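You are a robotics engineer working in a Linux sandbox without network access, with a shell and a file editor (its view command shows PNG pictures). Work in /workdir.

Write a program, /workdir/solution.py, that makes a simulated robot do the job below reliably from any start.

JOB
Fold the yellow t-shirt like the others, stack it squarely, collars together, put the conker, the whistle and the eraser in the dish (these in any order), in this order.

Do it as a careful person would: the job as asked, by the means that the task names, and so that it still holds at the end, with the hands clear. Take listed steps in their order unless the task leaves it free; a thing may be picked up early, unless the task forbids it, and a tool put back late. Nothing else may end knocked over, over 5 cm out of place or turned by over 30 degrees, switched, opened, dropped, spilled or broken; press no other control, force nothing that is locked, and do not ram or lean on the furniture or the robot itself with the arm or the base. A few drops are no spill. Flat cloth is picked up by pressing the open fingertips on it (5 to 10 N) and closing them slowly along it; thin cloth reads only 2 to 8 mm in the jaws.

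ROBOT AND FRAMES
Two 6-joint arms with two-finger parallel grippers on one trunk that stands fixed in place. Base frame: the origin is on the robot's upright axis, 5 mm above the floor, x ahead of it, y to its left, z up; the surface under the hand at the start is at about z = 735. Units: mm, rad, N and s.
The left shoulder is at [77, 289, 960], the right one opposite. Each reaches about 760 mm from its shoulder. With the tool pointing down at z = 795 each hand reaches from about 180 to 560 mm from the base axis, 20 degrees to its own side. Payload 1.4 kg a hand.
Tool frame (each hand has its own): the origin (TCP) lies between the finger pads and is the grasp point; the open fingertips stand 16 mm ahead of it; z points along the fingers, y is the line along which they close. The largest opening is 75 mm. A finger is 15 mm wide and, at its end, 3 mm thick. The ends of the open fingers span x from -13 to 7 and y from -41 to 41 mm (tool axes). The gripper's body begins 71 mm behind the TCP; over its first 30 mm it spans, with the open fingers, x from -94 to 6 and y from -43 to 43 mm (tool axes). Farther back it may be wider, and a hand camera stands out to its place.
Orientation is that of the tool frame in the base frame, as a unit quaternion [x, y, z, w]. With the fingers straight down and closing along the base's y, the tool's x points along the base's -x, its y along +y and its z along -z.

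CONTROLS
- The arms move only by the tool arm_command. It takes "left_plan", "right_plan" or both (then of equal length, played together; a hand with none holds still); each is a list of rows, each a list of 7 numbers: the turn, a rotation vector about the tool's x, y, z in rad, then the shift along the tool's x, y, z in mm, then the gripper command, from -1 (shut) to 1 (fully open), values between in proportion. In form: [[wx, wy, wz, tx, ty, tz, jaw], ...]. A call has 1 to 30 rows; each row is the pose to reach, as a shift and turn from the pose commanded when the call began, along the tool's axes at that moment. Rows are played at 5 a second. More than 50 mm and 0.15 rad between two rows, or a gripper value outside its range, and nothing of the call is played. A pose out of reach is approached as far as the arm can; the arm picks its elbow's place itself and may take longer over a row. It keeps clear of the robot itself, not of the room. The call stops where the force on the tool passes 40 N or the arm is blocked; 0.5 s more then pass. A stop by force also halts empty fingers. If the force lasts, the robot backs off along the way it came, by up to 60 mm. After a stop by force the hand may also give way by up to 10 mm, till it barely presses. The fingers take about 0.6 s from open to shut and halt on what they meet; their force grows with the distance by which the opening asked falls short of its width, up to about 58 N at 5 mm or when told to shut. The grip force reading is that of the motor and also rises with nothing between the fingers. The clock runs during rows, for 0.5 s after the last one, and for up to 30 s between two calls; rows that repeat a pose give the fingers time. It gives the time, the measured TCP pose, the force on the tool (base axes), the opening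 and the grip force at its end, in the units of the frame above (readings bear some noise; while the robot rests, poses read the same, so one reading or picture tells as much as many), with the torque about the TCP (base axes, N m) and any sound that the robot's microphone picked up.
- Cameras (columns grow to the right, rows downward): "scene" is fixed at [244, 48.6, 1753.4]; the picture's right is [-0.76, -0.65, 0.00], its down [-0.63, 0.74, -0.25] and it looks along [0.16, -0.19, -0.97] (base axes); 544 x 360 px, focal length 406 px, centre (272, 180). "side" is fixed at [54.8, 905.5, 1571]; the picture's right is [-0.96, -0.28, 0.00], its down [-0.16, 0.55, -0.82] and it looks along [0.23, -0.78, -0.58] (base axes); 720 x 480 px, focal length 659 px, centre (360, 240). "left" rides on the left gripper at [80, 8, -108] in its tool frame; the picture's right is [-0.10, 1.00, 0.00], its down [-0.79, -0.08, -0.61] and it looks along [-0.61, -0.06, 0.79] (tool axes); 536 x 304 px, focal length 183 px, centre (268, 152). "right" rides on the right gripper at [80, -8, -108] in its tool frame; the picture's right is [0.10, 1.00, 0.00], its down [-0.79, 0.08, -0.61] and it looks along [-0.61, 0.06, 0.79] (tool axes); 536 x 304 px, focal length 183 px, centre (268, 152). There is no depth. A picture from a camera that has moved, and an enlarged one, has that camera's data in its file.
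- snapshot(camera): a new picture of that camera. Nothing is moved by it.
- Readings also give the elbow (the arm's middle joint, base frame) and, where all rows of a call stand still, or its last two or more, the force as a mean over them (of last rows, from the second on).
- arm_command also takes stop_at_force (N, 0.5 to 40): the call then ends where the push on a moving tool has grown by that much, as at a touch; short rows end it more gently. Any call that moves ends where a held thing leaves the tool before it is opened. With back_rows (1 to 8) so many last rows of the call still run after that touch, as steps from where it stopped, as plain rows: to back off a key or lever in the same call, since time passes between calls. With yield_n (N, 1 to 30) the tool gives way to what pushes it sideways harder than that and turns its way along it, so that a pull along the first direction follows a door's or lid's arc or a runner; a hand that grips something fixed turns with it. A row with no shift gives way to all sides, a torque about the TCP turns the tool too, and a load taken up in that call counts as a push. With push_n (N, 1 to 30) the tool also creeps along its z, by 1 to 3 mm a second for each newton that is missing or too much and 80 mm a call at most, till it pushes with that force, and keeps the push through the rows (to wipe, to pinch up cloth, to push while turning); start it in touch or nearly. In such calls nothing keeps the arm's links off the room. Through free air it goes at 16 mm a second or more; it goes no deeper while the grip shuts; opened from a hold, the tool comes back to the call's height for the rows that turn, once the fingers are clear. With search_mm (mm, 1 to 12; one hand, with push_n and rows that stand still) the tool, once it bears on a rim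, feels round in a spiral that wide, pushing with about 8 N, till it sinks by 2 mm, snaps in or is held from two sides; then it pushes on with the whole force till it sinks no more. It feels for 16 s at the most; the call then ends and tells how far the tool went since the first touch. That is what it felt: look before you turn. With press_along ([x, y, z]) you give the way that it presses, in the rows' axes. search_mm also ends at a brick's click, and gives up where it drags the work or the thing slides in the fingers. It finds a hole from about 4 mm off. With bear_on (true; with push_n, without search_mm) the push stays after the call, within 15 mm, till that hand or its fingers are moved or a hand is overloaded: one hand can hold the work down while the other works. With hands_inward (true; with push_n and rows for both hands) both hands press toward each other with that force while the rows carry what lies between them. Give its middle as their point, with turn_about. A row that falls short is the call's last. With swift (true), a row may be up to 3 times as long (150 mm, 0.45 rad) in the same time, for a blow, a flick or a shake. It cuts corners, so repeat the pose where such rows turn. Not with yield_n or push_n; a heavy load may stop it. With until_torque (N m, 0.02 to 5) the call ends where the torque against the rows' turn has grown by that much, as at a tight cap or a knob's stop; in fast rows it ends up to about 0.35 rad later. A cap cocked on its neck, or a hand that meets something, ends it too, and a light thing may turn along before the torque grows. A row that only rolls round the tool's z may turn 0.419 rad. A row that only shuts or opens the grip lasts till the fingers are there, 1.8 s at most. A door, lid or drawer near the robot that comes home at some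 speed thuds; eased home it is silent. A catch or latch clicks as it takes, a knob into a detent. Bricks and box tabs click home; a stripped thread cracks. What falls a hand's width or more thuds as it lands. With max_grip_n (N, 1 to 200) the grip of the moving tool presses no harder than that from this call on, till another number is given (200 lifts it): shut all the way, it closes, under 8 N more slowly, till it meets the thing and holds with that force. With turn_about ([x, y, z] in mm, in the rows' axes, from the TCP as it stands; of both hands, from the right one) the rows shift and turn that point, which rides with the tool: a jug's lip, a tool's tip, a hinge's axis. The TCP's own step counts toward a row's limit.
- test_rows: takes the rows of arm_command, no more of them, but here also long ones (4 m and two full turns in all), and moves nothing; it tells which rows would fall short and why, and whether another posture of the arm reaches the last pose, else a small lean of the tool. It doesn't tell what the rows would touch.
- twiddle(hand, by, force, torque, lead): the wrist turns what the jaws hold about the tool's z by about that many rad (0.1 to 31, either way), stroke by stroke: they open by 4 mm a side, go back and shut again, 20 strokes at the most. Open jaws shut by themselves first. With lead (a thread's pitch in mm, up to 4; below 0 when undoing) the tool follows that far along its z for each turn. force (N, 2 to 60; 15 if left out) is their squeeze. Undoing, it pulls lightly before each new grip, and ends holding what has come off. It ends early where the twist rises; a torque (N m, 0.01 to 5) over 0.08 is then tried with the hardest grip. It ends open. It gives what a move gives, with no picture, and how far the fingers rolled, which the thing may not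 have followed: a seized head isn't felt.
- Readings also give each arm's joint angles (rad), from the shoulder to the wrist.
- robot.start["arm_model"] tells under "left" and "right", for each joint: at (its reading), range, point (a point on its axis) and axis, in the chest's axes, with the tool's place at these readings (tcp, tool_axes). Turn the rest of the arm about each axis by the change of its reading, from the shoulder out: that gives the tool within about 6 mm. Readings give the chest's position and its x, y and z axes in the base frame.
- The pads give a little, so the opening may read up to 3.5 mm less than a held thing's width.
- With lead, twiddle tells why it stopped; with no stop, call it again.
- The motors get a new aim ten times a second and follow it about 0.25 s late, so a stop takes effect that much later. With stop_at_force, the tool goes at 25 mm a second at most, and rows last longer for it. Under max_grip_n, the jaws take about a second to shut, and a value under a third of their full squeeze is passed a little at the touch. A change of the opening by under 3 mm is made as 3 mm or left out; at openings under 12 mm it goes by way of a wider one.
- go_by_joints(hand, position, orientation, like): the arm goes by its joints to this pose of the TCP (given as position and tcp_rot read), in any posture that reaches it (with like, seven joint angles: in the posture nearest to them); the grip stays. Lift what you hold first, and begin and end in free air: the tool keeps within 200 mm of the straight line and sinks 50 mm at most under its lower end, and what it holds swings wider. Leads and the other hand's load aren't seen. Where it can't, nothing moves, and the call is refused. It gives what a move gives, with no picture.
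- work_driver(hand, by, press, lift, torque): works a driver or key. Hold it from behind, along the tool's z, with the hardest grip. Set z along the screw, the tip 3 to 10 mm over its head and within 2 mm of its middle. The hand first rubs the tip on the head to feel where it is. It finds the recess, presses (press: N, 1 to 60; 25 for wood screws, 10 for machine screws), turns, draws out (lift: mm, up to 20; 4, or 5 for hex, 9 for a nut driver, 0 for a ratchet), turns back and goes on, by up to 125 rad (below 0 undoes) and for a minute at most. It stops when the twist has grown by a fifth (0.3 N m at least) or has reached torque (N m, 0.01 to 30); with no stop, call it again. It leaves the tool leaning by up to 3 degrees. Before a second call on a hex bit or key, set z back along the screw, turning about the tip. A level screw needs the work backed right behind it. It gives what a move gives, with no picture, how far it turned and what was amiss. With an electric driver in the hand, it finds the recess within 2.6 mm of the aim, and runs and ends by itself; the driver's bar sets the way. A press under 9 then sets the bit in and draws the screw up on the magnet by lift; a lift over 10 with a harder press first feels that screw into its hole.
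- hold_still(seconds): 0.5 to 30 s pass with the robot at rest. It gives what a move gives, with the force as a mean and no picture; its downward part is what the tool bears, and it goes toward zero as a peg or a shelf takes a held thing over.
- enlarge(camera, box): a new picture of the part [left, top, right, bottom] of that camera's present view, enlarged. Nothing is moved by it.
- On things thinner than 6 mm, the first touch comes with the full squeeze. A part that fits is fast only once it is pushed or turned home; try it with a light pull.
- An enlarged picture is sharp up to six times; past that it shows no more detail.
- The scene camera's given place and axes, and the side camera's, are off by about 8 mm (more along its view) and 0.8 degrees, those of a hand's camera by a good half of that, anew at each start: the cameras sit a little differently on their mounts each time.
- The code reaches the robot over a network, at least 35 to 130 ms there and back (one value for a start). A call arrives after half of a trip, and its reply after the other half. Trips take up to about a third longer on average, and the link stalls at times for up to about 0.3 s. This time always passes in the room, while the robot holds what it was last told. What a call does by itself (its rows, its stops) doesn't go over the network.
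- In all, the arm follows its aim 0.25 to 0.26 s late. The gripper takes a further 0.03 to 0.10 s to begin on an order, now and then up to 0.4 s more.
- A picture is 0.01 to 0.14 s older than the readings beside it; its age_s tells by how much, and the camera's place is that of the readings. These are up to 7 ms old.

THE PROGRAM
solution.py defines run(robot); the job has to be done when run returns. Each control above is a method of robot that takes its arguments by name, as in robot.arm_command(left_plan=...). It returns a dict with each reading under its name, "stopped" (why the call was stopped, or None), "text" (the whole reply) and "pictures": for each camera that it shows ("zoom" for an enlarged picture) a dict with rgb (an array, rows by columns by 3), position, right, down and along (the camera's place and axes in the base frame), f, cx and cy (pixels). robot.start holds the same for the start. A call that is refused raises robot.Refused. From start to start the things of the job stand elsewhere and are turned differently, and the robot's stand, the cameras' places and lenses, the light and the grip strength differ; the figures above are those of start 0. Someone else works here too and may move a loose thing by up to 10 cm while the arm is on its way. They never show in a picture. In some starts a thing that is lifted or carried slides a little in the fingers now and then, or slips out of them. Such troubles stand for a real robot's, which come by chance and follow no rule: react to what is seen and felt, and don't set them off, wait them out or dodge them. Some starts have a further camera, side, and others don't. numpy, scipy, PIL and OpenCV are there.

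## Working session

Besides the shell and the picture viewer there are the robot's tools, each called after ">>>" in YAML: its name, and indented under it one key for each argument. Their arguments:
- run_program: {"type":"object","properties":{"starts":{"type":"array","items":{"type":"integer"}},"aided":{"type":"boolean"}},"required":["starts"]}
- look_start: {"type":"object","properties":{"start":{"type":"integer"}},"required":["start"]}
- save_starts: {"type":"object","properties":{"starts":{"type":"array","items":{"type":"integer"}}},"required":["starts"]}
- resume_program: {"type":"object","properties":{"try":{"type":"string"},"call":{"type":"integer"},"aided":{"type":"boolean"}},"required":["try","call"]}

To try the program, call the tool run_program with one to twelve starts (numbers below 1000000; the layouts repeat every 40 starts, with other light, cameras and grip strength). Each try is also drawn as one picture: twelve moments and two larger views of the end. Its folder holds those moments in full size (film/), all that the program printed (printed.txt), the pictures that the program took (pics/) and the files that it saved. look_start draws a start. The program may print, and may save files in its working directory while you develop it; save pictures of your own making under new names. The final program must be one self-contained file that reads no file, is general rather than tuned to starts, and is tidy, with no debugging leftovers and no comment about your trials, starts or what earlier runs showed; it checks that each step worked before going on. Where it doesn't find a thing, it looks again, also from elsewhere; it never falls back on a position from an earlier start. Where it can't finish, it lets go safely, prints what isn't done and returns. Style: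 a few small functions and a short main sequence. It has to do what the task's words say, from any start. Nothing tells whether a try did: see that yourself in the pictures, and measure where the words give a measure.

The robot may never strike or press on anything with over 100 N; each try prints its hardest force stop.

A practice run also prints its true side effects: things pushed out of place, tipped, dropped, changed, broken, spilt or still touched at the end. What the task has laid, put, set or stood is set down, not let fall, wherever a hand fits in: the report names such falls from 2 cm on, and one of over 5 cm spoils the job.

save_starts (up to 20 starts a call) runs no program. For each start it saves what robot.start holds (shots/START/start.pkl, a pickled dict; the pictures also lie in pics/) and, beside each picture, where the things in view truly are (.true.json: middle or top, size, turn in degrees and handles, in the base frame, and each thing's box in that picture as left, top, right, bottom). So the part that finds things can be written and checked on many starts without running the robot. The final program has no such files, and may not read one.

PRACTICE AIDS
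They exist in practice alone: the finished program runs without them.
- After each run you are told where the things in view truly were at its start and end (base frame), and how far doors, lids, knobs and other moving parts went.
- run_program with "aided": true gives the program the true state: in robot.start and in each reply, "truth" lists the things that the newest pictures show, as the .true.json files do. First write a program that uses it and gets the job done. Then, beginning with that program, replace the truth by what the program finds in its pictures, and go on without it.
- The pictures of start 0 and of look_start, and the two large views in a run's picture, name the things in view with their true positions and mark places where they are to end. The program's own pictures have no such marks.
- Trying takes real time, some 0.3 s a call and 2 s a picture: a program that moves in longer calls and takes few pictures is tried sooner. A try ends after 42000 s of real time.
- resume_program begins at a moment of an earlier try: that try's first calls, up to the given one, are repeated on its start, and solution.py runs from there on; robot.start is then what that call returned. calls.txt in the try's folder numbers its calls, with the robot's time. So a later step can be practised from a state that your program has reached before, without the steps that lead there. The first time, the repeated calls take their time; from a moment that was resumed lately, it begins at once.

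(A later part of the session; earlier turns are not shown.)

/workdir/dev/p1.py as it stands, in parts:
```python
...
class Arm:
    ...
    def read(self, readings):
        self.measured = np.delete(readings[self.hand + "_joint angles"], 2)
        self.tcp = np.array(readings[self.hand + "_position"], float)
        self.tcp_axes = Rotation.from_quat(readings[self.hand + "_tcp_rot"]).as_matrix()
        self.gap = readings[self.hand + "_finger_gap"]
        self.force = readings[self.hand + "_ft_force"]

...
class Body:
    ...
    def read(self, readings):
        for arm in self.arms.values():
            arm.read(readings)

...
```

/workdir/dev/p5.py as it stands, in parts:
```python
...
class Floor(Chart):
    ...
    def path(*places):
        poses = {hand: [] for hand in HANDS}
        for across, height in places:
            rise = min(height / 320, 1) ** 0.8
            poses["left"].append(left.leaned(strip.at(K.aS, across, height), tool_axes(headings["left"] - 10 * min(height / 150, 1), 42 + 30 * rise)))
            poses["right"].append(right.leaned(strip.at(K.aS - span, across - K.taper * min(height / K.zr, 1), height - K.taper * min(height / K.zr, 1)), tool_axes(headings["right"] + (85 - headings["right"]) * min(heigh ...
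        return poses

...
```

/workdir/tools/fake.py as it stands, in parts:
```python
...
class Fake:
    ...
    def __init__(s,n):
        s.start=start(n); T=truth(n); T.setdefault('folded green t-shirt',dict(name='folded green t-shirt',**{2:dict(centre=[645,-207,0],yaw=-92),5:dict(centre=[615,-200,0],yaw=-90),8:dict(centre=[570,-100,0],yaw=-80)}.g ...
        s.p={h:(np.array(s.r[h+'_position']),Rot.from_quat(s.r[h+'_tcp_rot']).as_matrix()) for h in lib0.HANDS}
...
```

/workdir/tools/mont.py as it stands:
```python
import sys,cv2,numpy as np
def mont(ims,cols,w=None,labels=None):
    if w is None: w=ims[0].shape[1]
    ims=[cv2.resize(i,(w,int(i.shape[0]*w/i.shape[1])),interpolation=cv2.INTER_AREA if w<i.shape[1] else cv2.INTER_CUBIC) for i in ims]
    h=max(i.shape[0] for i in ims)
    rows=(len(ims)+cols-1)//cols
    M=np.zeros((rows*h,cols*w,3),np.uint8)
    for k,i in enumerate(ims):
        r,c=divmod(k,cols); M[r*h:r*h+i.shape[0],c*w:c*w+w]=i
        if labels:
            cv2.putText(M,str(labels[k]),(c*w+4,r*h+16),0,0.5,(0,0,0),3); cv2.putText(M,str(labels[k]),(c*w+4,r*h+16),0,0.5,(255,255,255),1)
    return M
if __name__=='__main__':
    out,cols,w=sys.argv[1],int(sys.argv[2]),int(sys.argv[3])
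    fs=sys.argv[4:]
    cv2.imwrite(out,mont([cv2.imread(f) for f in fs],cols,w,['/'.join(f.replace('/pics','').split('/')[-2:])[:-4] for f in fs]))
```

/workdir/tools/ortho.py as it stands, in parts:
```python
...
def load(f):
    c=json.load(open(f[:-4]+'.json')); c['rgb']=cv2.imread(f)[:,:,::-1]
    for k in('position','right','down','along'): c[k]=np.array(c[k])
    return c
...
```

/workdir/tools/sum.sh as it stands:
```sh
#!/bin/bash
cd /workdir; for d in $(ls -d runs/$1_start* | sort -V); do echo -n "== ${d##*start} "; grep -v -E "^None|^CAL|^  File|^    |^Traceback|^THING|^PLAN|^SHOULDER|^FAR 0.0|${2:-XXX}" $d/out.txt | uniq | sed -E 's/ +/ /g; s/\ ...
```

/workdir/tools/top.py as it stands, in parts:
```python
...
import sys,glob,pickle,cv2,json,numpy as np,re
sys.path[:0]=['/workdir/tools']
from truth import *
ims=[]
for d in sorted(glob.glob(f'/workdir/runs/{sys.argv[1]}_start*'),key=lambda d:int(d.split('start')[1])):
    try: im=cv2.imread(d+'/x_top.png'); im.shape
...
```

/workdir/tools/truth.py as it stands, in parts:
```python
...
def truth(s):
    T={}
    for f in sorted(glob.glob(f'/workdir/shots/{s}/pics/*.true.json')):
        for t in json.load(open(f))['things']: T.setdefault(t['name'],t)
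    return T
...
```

View /workdir/view/a.png

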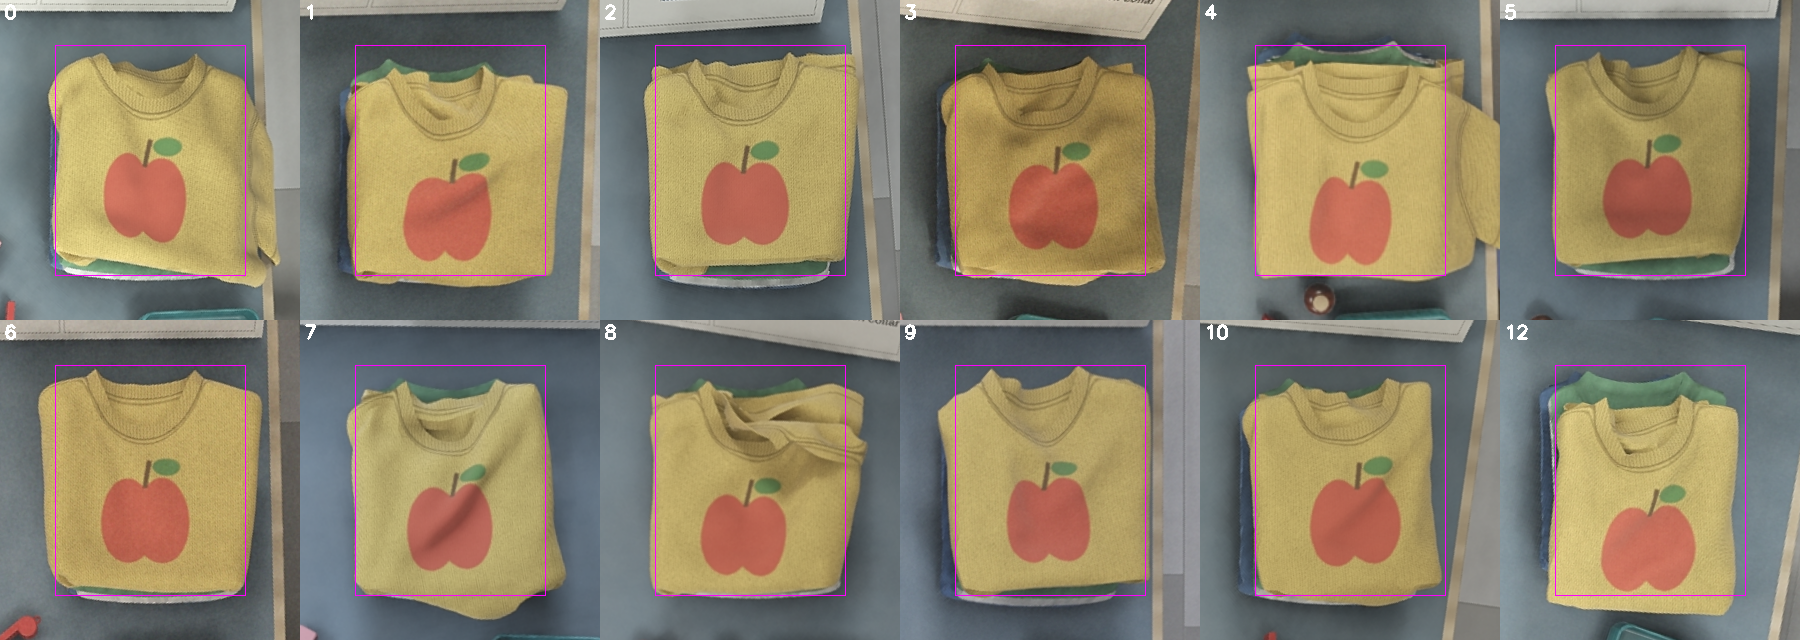

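View /workdir/view/b.png

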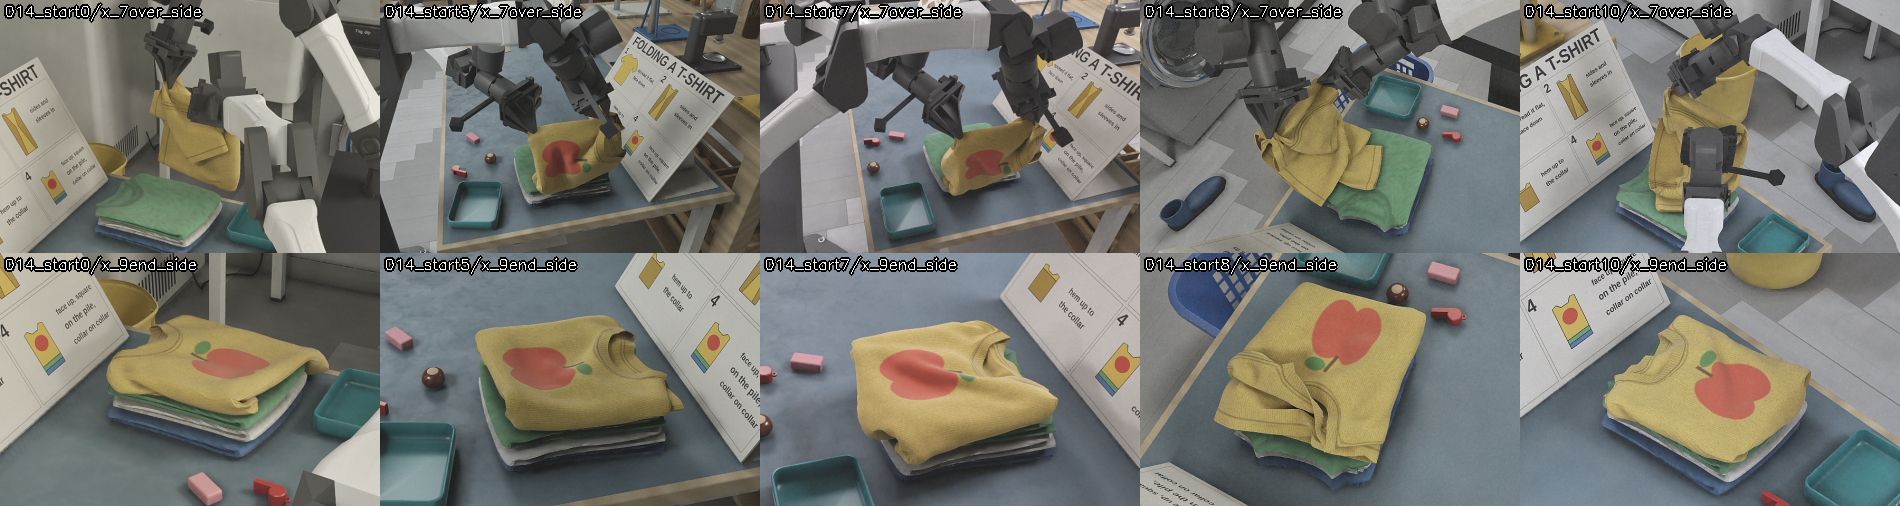

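```bash
cd /workdir && for s in 1 2 3 5 6 7 9 10 12; do echo -n "$s "; grep -h "^SHIRT" runs/014_start$s/out.txt | sed -E 's/ +/ /g; s/\. / /g; s/\.\]/]/g; s/, /,/g; s/SHIRT //; s/ corners / /; s/ size None//; s/open //' | tr '\n' '|'; echo; done; python3 - <<'EOF'
import pickle
T=pickle.load(open('runs/014_start5/end.pkl','rb'))
for t in T:
    if 'shirt' in t['name']: print(t)
EOF
grep -h CAL runs/014_start*/out.txt
```

```text
1 half [[445,169,-3],[456,-114,-41],[385,-108,8],[336,188,-3]] neck [444 10 16] top 26 0.5|end [[83,29,59],[69,-53,59],[16,-6,59],[-3,-37,72]] neck [77 6 70] top 98 0.29|
2 half [[448,161,1],[444,-117,-33],[341,-154,-111],[334,183,0]] neck [438 -5 6] top 23 0.48|end [[95,43,63],[102,-76,58],[26,14,63],[2,-41,68]] neck [83 4 73] top 98 0.29|
3 half [[434,169,2],[444,-154,7],[400,-161,4],[325,176,2]] neck [436 3 8] top 33 0.5|end [[73,20,64],[62,-35,64],[-3,16,65],[9,-37,81]] neck [90 4 68] top 106 0.3|
5 half [[435,158,1],[416,-140,-20],[402,-151,-3],[341,171,1]] neck [433 -9 7] top 32 0.48|end [[94,62,64],[109,-36,63],[26,39,63],[13,-28,71]] neck [90 16 70] top 111 0.27|
6 half [[443,159,-2],[417,-151,6],[396,-136,28],[325,181,-3]] neck [442 8 21] top 43 0.47|end [[101,62,61],[91,-62,60],[40,9,59],[26,-21,64]] neck [104 2 63] top 102 0.31|
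7 half [[448,157,1],[448,-113,-42],[344,-144,-115],[340,169,0]] neck [439 0 6] top 21 0.49|end [[90,42,63],[46,2,63],[-11,29,62],[9,-26,71]] neck [87 4 71] top 100 0.3|
9 half [[439,161,0],[441,-161,9],[411,-131,21],[333,180,-1]] neck [442 -2 6] top 28 0.49|end [[91,36,62],[98,-38,62],[33,18,62],[18,-38,69]] neck [96 15 68] top 98 0.29|
10 half [[432,159,5],[432,-153,-14],[353,-157,-100],[326,174,4]] neck [433 -2 11] top 33 0.49|end [[78,29,67],[46,30,67],[6,68,66],[16,-28,79]] neck [90 9 77] top 110 0.26|
12 half [[443,172,1],[436,-153,9],[409,-100,22],[327,190,1]] neck [430 6 6] top 33 0.49|end [[68,14,64],[23,-35,80],[-6,45,63],[-25,-49,83]] neck [60 7 68] top 107 0.25|
{'name': 'yellow t-shirt', 'centre': [597.0, -220.0, 818.0], 'corners': [[494.0, -136.0, 827.0], [507.0, -303.0, 847.0], [718.0, -309.0, 813.0], [685.0, -114.0, 808.0]], 'top_z': 854.0, 'own_corners': [[698.0, -158.0, 807.0], [718.0, -255.0, 806.0], [631.0, -185.0, 806.0], [622.0, -252.0, 814.0]], 'lies_open': 0.27, 'neck': [696.0, -204.0, 813.0]}
CAL [0.4 7.  0.6] 0.7 [ 0.4 -0.1 -0.5  0.2  3.7 -2.4] [ 1.1 -1.9  2.4 -3.9 -0.8  6.4]
CAL [-5.6  4.9  4. ] 0.5 [-0.6  2.  -4.1  4.8  0.3 -1.4] [-0.3 -1.1  1.2 -0.5 -1.3  4.2]
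CAL [ 3.1 -0.4 -2.7] -0.8 [ 0.9 -1.3  2.6 -3.2  1.  -2.2] [-0.7  1.7 -2.3  3.   0.9  0.3]
CAL [-8.1  2.3  0.4] 0.9 [-0.7  1.6 -2.1  4.1  1.2 -0.5] [ 1.5 -0.6  0.6 -0.5  2.2  2.4]
CAL [1.5 2.7 0.5] 0.8 [-1.5  0.2 -0.7  0.5 -1.3  2.9] [-0.8 -1.1  1.9 -2.2 -2.9 -1.4]
CAL [-4.4  1.4  0.1] 0.3 [ 0.4  1.4 -2.2  2.9  1.9 -2.7] [ 0.7 -0.2  0.5 -0.9  0.6 -3.7]
CAL [-0.5  1.5  2.6] -0.3 [-0.  -1.1  1.  -0.6 -0.1 -0.6] [-0.3  1.8 -2.9  3.5  1.   0.8]
CAL [ 6.  -2.2 -0.4] -0.3 [ 0.4 -1.1  1.8 -3.   0.4 -0.1] [-0.4 -0.4  0.7 -1.4  0.3 -2.3]
CAL [-10.8   2.3   4.3] 0.4 [-1.5  0.7 -1.5  3.5 -2.2  1.4] [-0.5  3.6 -4.6  4.9 -0.7 -7.7]
CAL [-2.9 -0.3  0.8] -0.3 [ 0.9  0.  -0.2  0.5  1.9 -0.7] [-0.2  0.5 -0.7  2.1  1.1  1.3]
CAL [-5.6  4.   1.6] 0.9 [-0.2  0.4 -0.8  1.9  2.5  0.9] [ 1.1 -1.6  1.9 -2.5  0.6  2.6]
CAL [0.2 6.8 1.9] -0.3 [ 0.3 -1.   0.9 -1.3  2.  -3.8] [-1.1  1.3 -1.5  2.9 -0.8  3.8]
```

```bash
cd /workdir && cat tools/truth.py | head -30; cat > tools/corn.py <<'EOF'
"""true end corners of the shirt in the true top shirt's frame"""
import sys,glob,pickle,re,numpy as np
sys.path[:0]=['/workdir/tools']
from truth import *
EXTRA={2:dict(centre=[645,-206,799],yaw=-92)}
for d in sorted(glob.glob(f'/workdir/runs/{sys.argv[1]}_start*'),key=lambda d:int(d.split('start')[1])):
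    n=int(d.split('start')[1])
    try: t=[t for t in pickle.load(open(d+'/end.pkl','rb')) if t['name']=='yellow t-shirt'][0]
    except Exception: continue
    g=None
    for f in glob.glob(f'/workdir/runs/*_start{n}/*.pkl')+glob.glob(f'/workdir/runs/*_start{n%40}/*.pkl'):
        try: g=g or next((t for t in pickle.load(open(f,'rb')) if t['name']=='folded green t-shirt'),None)
        except Exception: pass
    g=g or truth(n%40).get('folded green t-shirt') or EXTRA.get(n)
    if not g: print(n,'?'); continue
    a=np.radians(g['yaw']+90); R=np.array([[np.cos(a),-np.sin(a),0],[np.sin(a),np.cos(a),0],[0,0,1]]); o=np.array(g['centre'])+[0,0,10.5]
    L=lambda p:((np.array(p)-o)@R).round().astype(int).tolist()
    fin=re.findall('FINAL.*',open(d+'/out.txt').read())
    print(n,str(L(t['corners'])).replace(' ',''),'neck',L(t['neck'])[:2],'mid',L(t['centre'])[:2],'top',round(t['top_z']-o[2]),t['lies_open'],re.sub(r'\.| (?= )','',fin[-1]) if fin else '')
print(g)
EOF
python3 tools/corn.py 014
```

```text
import json,glob,sys,numpy as np,pickle
def truth(s):
    T={}
    for f in sorted(glob.glob(f'/workdir/shots/{s}/pics/*.true.json')):
        for t in json.load(open(f))['things']: T.setdefault(t['name'],t)
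    return T
def start(s): return pickle.load(open(f'/workdir/shots/{s}/start.pkl','rb'))
if __name__=='__main__':
  for s in map(int,sys.argv[1:]):
    T=truth(s); d=start(s)
    print('==',s,d['left_position'],d['right_position'],d['chest position'],{c:(list(map(float,p['position'])),p['f'],p['rgb'].shape) for c,p in d['pictures'].items() if c in('scene','side')})
    for n,t in T.items():
        print('  ',{k:v for k,v in t.items() if k not in('box','corners','tilt')})
0 [[-88,-164,-66],[82,-125,-58],[88,87,8],[-97,93,28]] neck [92, 3] mid [-14, -22] top 36 0.35 FINAL [-124 -131] [106 99] [231 230]
1 [[-124,90,18],[-113,-107,4],[67,-115,18],[71,93,12]] neck [74, 12] mid [-25, -8] top 40 0.29 FINAL [-125 -120] [ 95 101] [220 221]
2 [[-105,-92,20],[105,-107,6],[92,94,10],[-108,93,18]] neck [88, 9] mid [-11, -2] top 36 0.29 FINAL [-114 -112] [109 104] [223 215]
3 [[-112,86,26],[-104,-113,24],[99,-84,10],[77,94,2]] neck [87, 8] mid [-25, -9] top 44 0.3 FINAL [-123 -118] [104 105] [226 223]
4 [[-113,-174,-62],[89,-128,-60],[86,102,2],[-113,88,22]] neck [77, -7] mid [-23, -23] top 38 0.38 FINAL [-123 -155] [ 98 101] [221 256]
5 ?
6 [[-110,-91,22],[83,-109,12],[81,110,6],[-112,88,30]] neck [95, 9] mid [-13, 1] top 44 0.31 FINAL [-112 -112] [110 111] [222 223]
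7 [[-118,84,14],[-108,-111,12],[85,-88,18],[92,87,0]] neck [80, 1] mid [-27, -7] top 38 0.3 FINAL [-138 -116] [100 102] [238 217]
8 ?
9 [[-117,87,28],[-106,-94,30],[101,-90,2],[67,110,8]] neck [91, 21] mid [-13, -1] top 38 0.29 FINAL [-115 -104] [115 109] [231 213]
10 [[-116,81,22],[-108,-85,36],[92,-78,20],[84,88,8]] neck [86, 4] mid [-24, 1] top 44 0.26 FINAL [-123 -94] [102 104] [225 198]
12 [[-124,98,16],[-123,-76,26],[68,-85,18],[75,78,4]] neck [59, 14] mid [-37, 1] top 44 0.25 FINAL [-135 -90] [ 84 100] [220 190]
{'name': 'folded green t-shirt', 'centre': [493.0, -196.0, 792.0], 'size': [189.0, 229.0, 21.0], 'yaw': -83.0, 'tilt': 0, 'foot_top_z': [781.0, 802.0], 'box': [0, 128, 145, 218]}
```

```bash
cd /workdir && grep "Trying" runs/0*/out.txt | cut -c6-150; python3 - <<'EOF'
import glob,cv2,json,numpy as np,sys
sys.path.insert(0,'tools')
from truth import *
ims=[]
for n in (0,1,2,3,4,5,6,7,8,12,14,19):
    f=sorted(glob.glob(f'runs/011_start{n}/pics/*zoom*.png'))[-1]; c=json.load(open(f[:-4]+'.json')); im=cv2.imread(f)
    d=np.array(truth(n)['dish']['centre'])-c['position']; z=d@c['along']; u,v=c['cx']+c['f']*(d@c['right'])/z,c['cy']+c['f']*(d@c['down'])/z; r=int(90*c['f']/z)
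    p=cv2.resize(cv2.getRectSubPix(im,(2*r,2*r),(u,v)),(240,240),interpolation=cv2.INTER_CUBIC); cv2.putText(p,str(n),(4,18),0,.6,(255,255,255),2); ims.append(p)
cv2.imwrite('view/a.png',np.vstack([np.hstack(ims[:6]),np.hstack(ims[6:])]))
for k in('dish','finds dish','conker','whistle','eraser'): print(truth(0)[k])
EOF
ls runs/011_start19/pics | grep png | tail -22 | tr '\n' ' '
```

```text
009_start11/out.txt:Trying again, as the fingers missed the whistle
009_start12/out.txt:Trying again, as the whistle is no longer where it was
009_start12/out.txt:Trying again, as the whistle is no longer where it was
009_start12/out.txt:Trying again, as the whistle is no longer where it was
009_start12/out.txt:Trying again, as the whistle is no longer where it was
009_start12/out.txt:Trying again, as the whistle is no longer where it was
009_start12/out.txt:Trying again, as the whistle is no longer where it was
009_start12/out.txt:Trying again, as the whistle is no longer where it was
009_start12/out.txt:Trying again, as the whistle is no longer where it was
009_start12/out.txt:Trying again, as the whistle is no longer where it was
009_start12/out.txt:Trying again, as the whistle is no longer where it was
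010_start0/out.txt:Trying again, as the fingers missed a small thing
010_start12/out.txt:Trying again, as a small thing is no longer where it was
010_start12/out.txt:Trying again, as a small thing is no longer where it was
010_start12/out.txt:Trying again, as a small thing is no longer where it was
010_start12/out.txt:Trying again, as a small thing is no longer where it was
010_start12/out.txt:Trying again, as a small thing is no longer where it was
010_start12/out.txt:Trying again, as a small thing is no longer where it was
010_start12/out.txt:Trying again, as a small thing is no longer where it was
010_start12/out.txt:Trying again, as a small thing is no longer where it was
010_start12/out.txt:Trying again, as a small thing is no longer where it was
010_start12/out.txt:Trying again, as a small thing is no longer where it was
010_start12/out.txt:Trying again, as a small thing is no longer where it was
010_start12/out.txt:Trying again, as a small thing is no longer where it was
010_start8/out.txt:Trying again, as the fingers missed a small thing
011_start0/out.txt:Trying again, as the fingers missed a small thing
011_start0/out.txt:Trying again, as the fingers missed a small thing
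011_start14/out.txt:Trying again, as a small thing is no longer where it was
011_start4/out.txt:Trying again, as the fingers missed a small thing
011_start7/out.txt:Trying again, as a small thing is no longer where it was
{'name': 'dish', 'centre': [281.0, -281.0, 749.0], 'size': [125.0, 105.0, 28.0], 'yaw': -96.0, 'tilt': 0, 'foot_top_z': [735.0, 763.0], 'box': [0, 40, 71, 120]}
{'name': 'finds dish', 'top': [281.0, -281.0, 739.0], 'size': [119.0, 99.0], 'yaw': -96.0}
{'name': 'conker', 'centre': [267.0, -93.0, 747.0], 'size': [33.0, 33.0, 24.0], 'yaw': 78.0, 'tilt': 0, 'foot_top_z': [735.0, 759.0], 'box': [100, 35, 129, 62]}
{'name': 'whistle', 'centre': [352.0, -82.0, 744.0], 'size': [45.0, 21.0, 18.0], 'yaw': 168.0, 'tilt': 0, 'foot_top_z': [735.0, 753.0], 'box': [145, 85, 162, 116]}
{'name': 'eraser', 'centre': [427.0, -71.0, 743.0], 'size': [45.0, 22.0, 16.0], 'yaw': -39.0, 'tilt': 0, 'foot_top_z': [735.0, 751.0], 'box': [174, 123, 191, 146]}
133_zoom.png 135_zoom.png 138_zoom.png 143_zoom.png 144_zoom.png 146_scene.png 147_zoom.png 148_scene.png 149_scene.png 150_zoom.png 154_right.png 162_scene.png 163_scene.png 164_zoom.png 168_right.png 177_scene.png 178_scene.png 179_zoom.png 183_right.png 191_scene.png 192_scene.png 193_zoom.png 
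```

View /workdir/view/a.png

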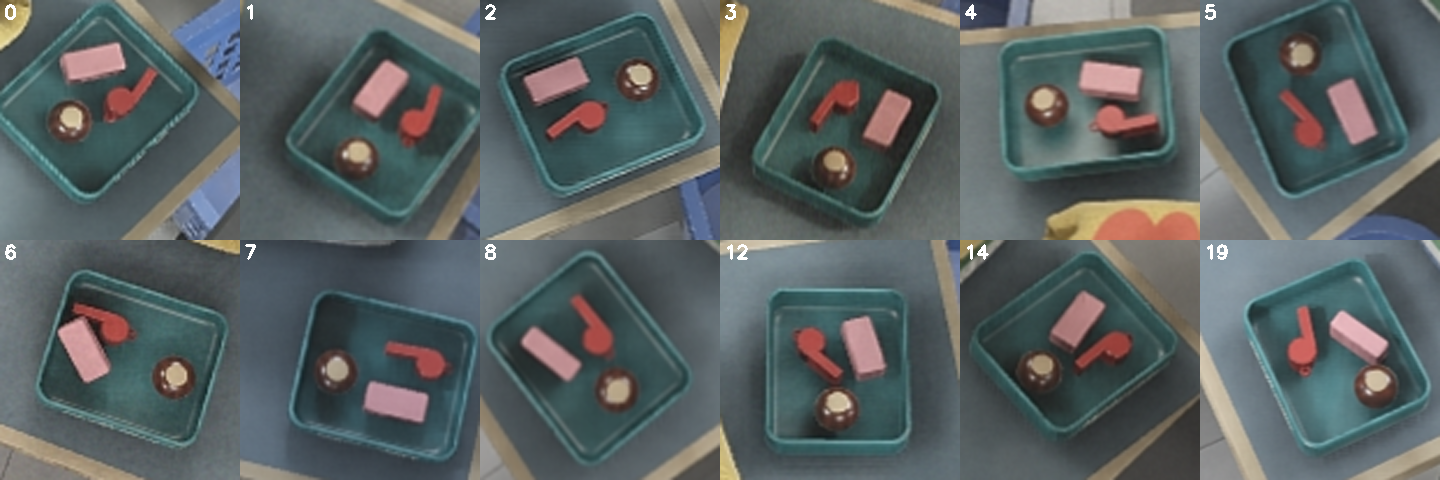

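```bash
cd /workdir && for s in 0 4 7 14; do echo == $s; grep -E "THING|Trying" runs/011_start$s/out.txt | tr '\n' '|'; echo; ls runs/011_start$s/pics | grep png | grep right | tail -6 | tr '\n' ' '; echo; done; grep -E "THING|Trying" runs/010_start{0,8}/out.txt | cut -c6-; sed -n '1,6p' runs/011_start0/calls.txt | cut -c1-300;  python3 tools/mont.py view/b.png 5 380 $(ls runs/011_start0/pics/*right.png | tail -5) $(ls runs/011_start4/pics/*right.png | tail -5) $(ls runs/011_start7/pics/*right.png | tail -5) $(ls runs/011_start14/pics/*right.png | tail -5)
```

```text
== 0
THING [270.9 -87.5 747. ] 30 28|THING [347.7 -75.1 747. ] 50 24|Trying again, as the fingers missed a small thing|THING [431.6 -63.  747. ] 46 23|THING [347.9 -75.4 747. ] 51 24|Trying again, as the fingers missed a small thing|THING [347.9 -75.4 747. ] 51 24|
114_right.png 133_right.png 138_right.png 155_right.png 170_right.png 185_right.png 
== 4
THING [295.1 -42.1 754.8] 45 27|Trying again, as the fingers missed a small thing|THING [333.3  25.4 754.8] 44 26|THING [420.   73.4 754.8] 29 27|THING [365.  -38.  754.8] 51 23|
078_right.png 097_right.png 121_right.png 137_right.png 151_right.png 167_right.png 
== 7
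THING [ 330.8 -159.2  746.6] 28 28|Trying again, as a small thing is no longer where it was|THING [ 422.8 -159.4  746.6] 28 27|THING [419.1 -50.9 746.6] 46 24|THING [354.4 -59.1 746.6] 49 24|
070_right.png 089_right.png 113_right.png 127_right.png 142_right.png 158_right.png 
== 14
THING [305.2 -75.8 744.4] 30 28|Trying again, as a small thing is no longer where it was|THING [391.  -99.6 744.4] 46 26|THING [377.3 -36.5 744.4] 53 27|THING [ 280.7 -139.5  744.4] 30 30|
069_right.png 090_right.png 113_right.png 128_right.png 143_right.png 159_right.png 
010_start0/out.txt:Trying again, as the fingers missed a small thing
010_start8/out.txt:Trying again, as the fingers missed a small thing
1 2.1 s arm_command
2 5.4 s arm_command
3 5.5 s snapshot
4 9.1 s arm_command
5 11.2 s arm_command
6 11.3 s snapshot
```

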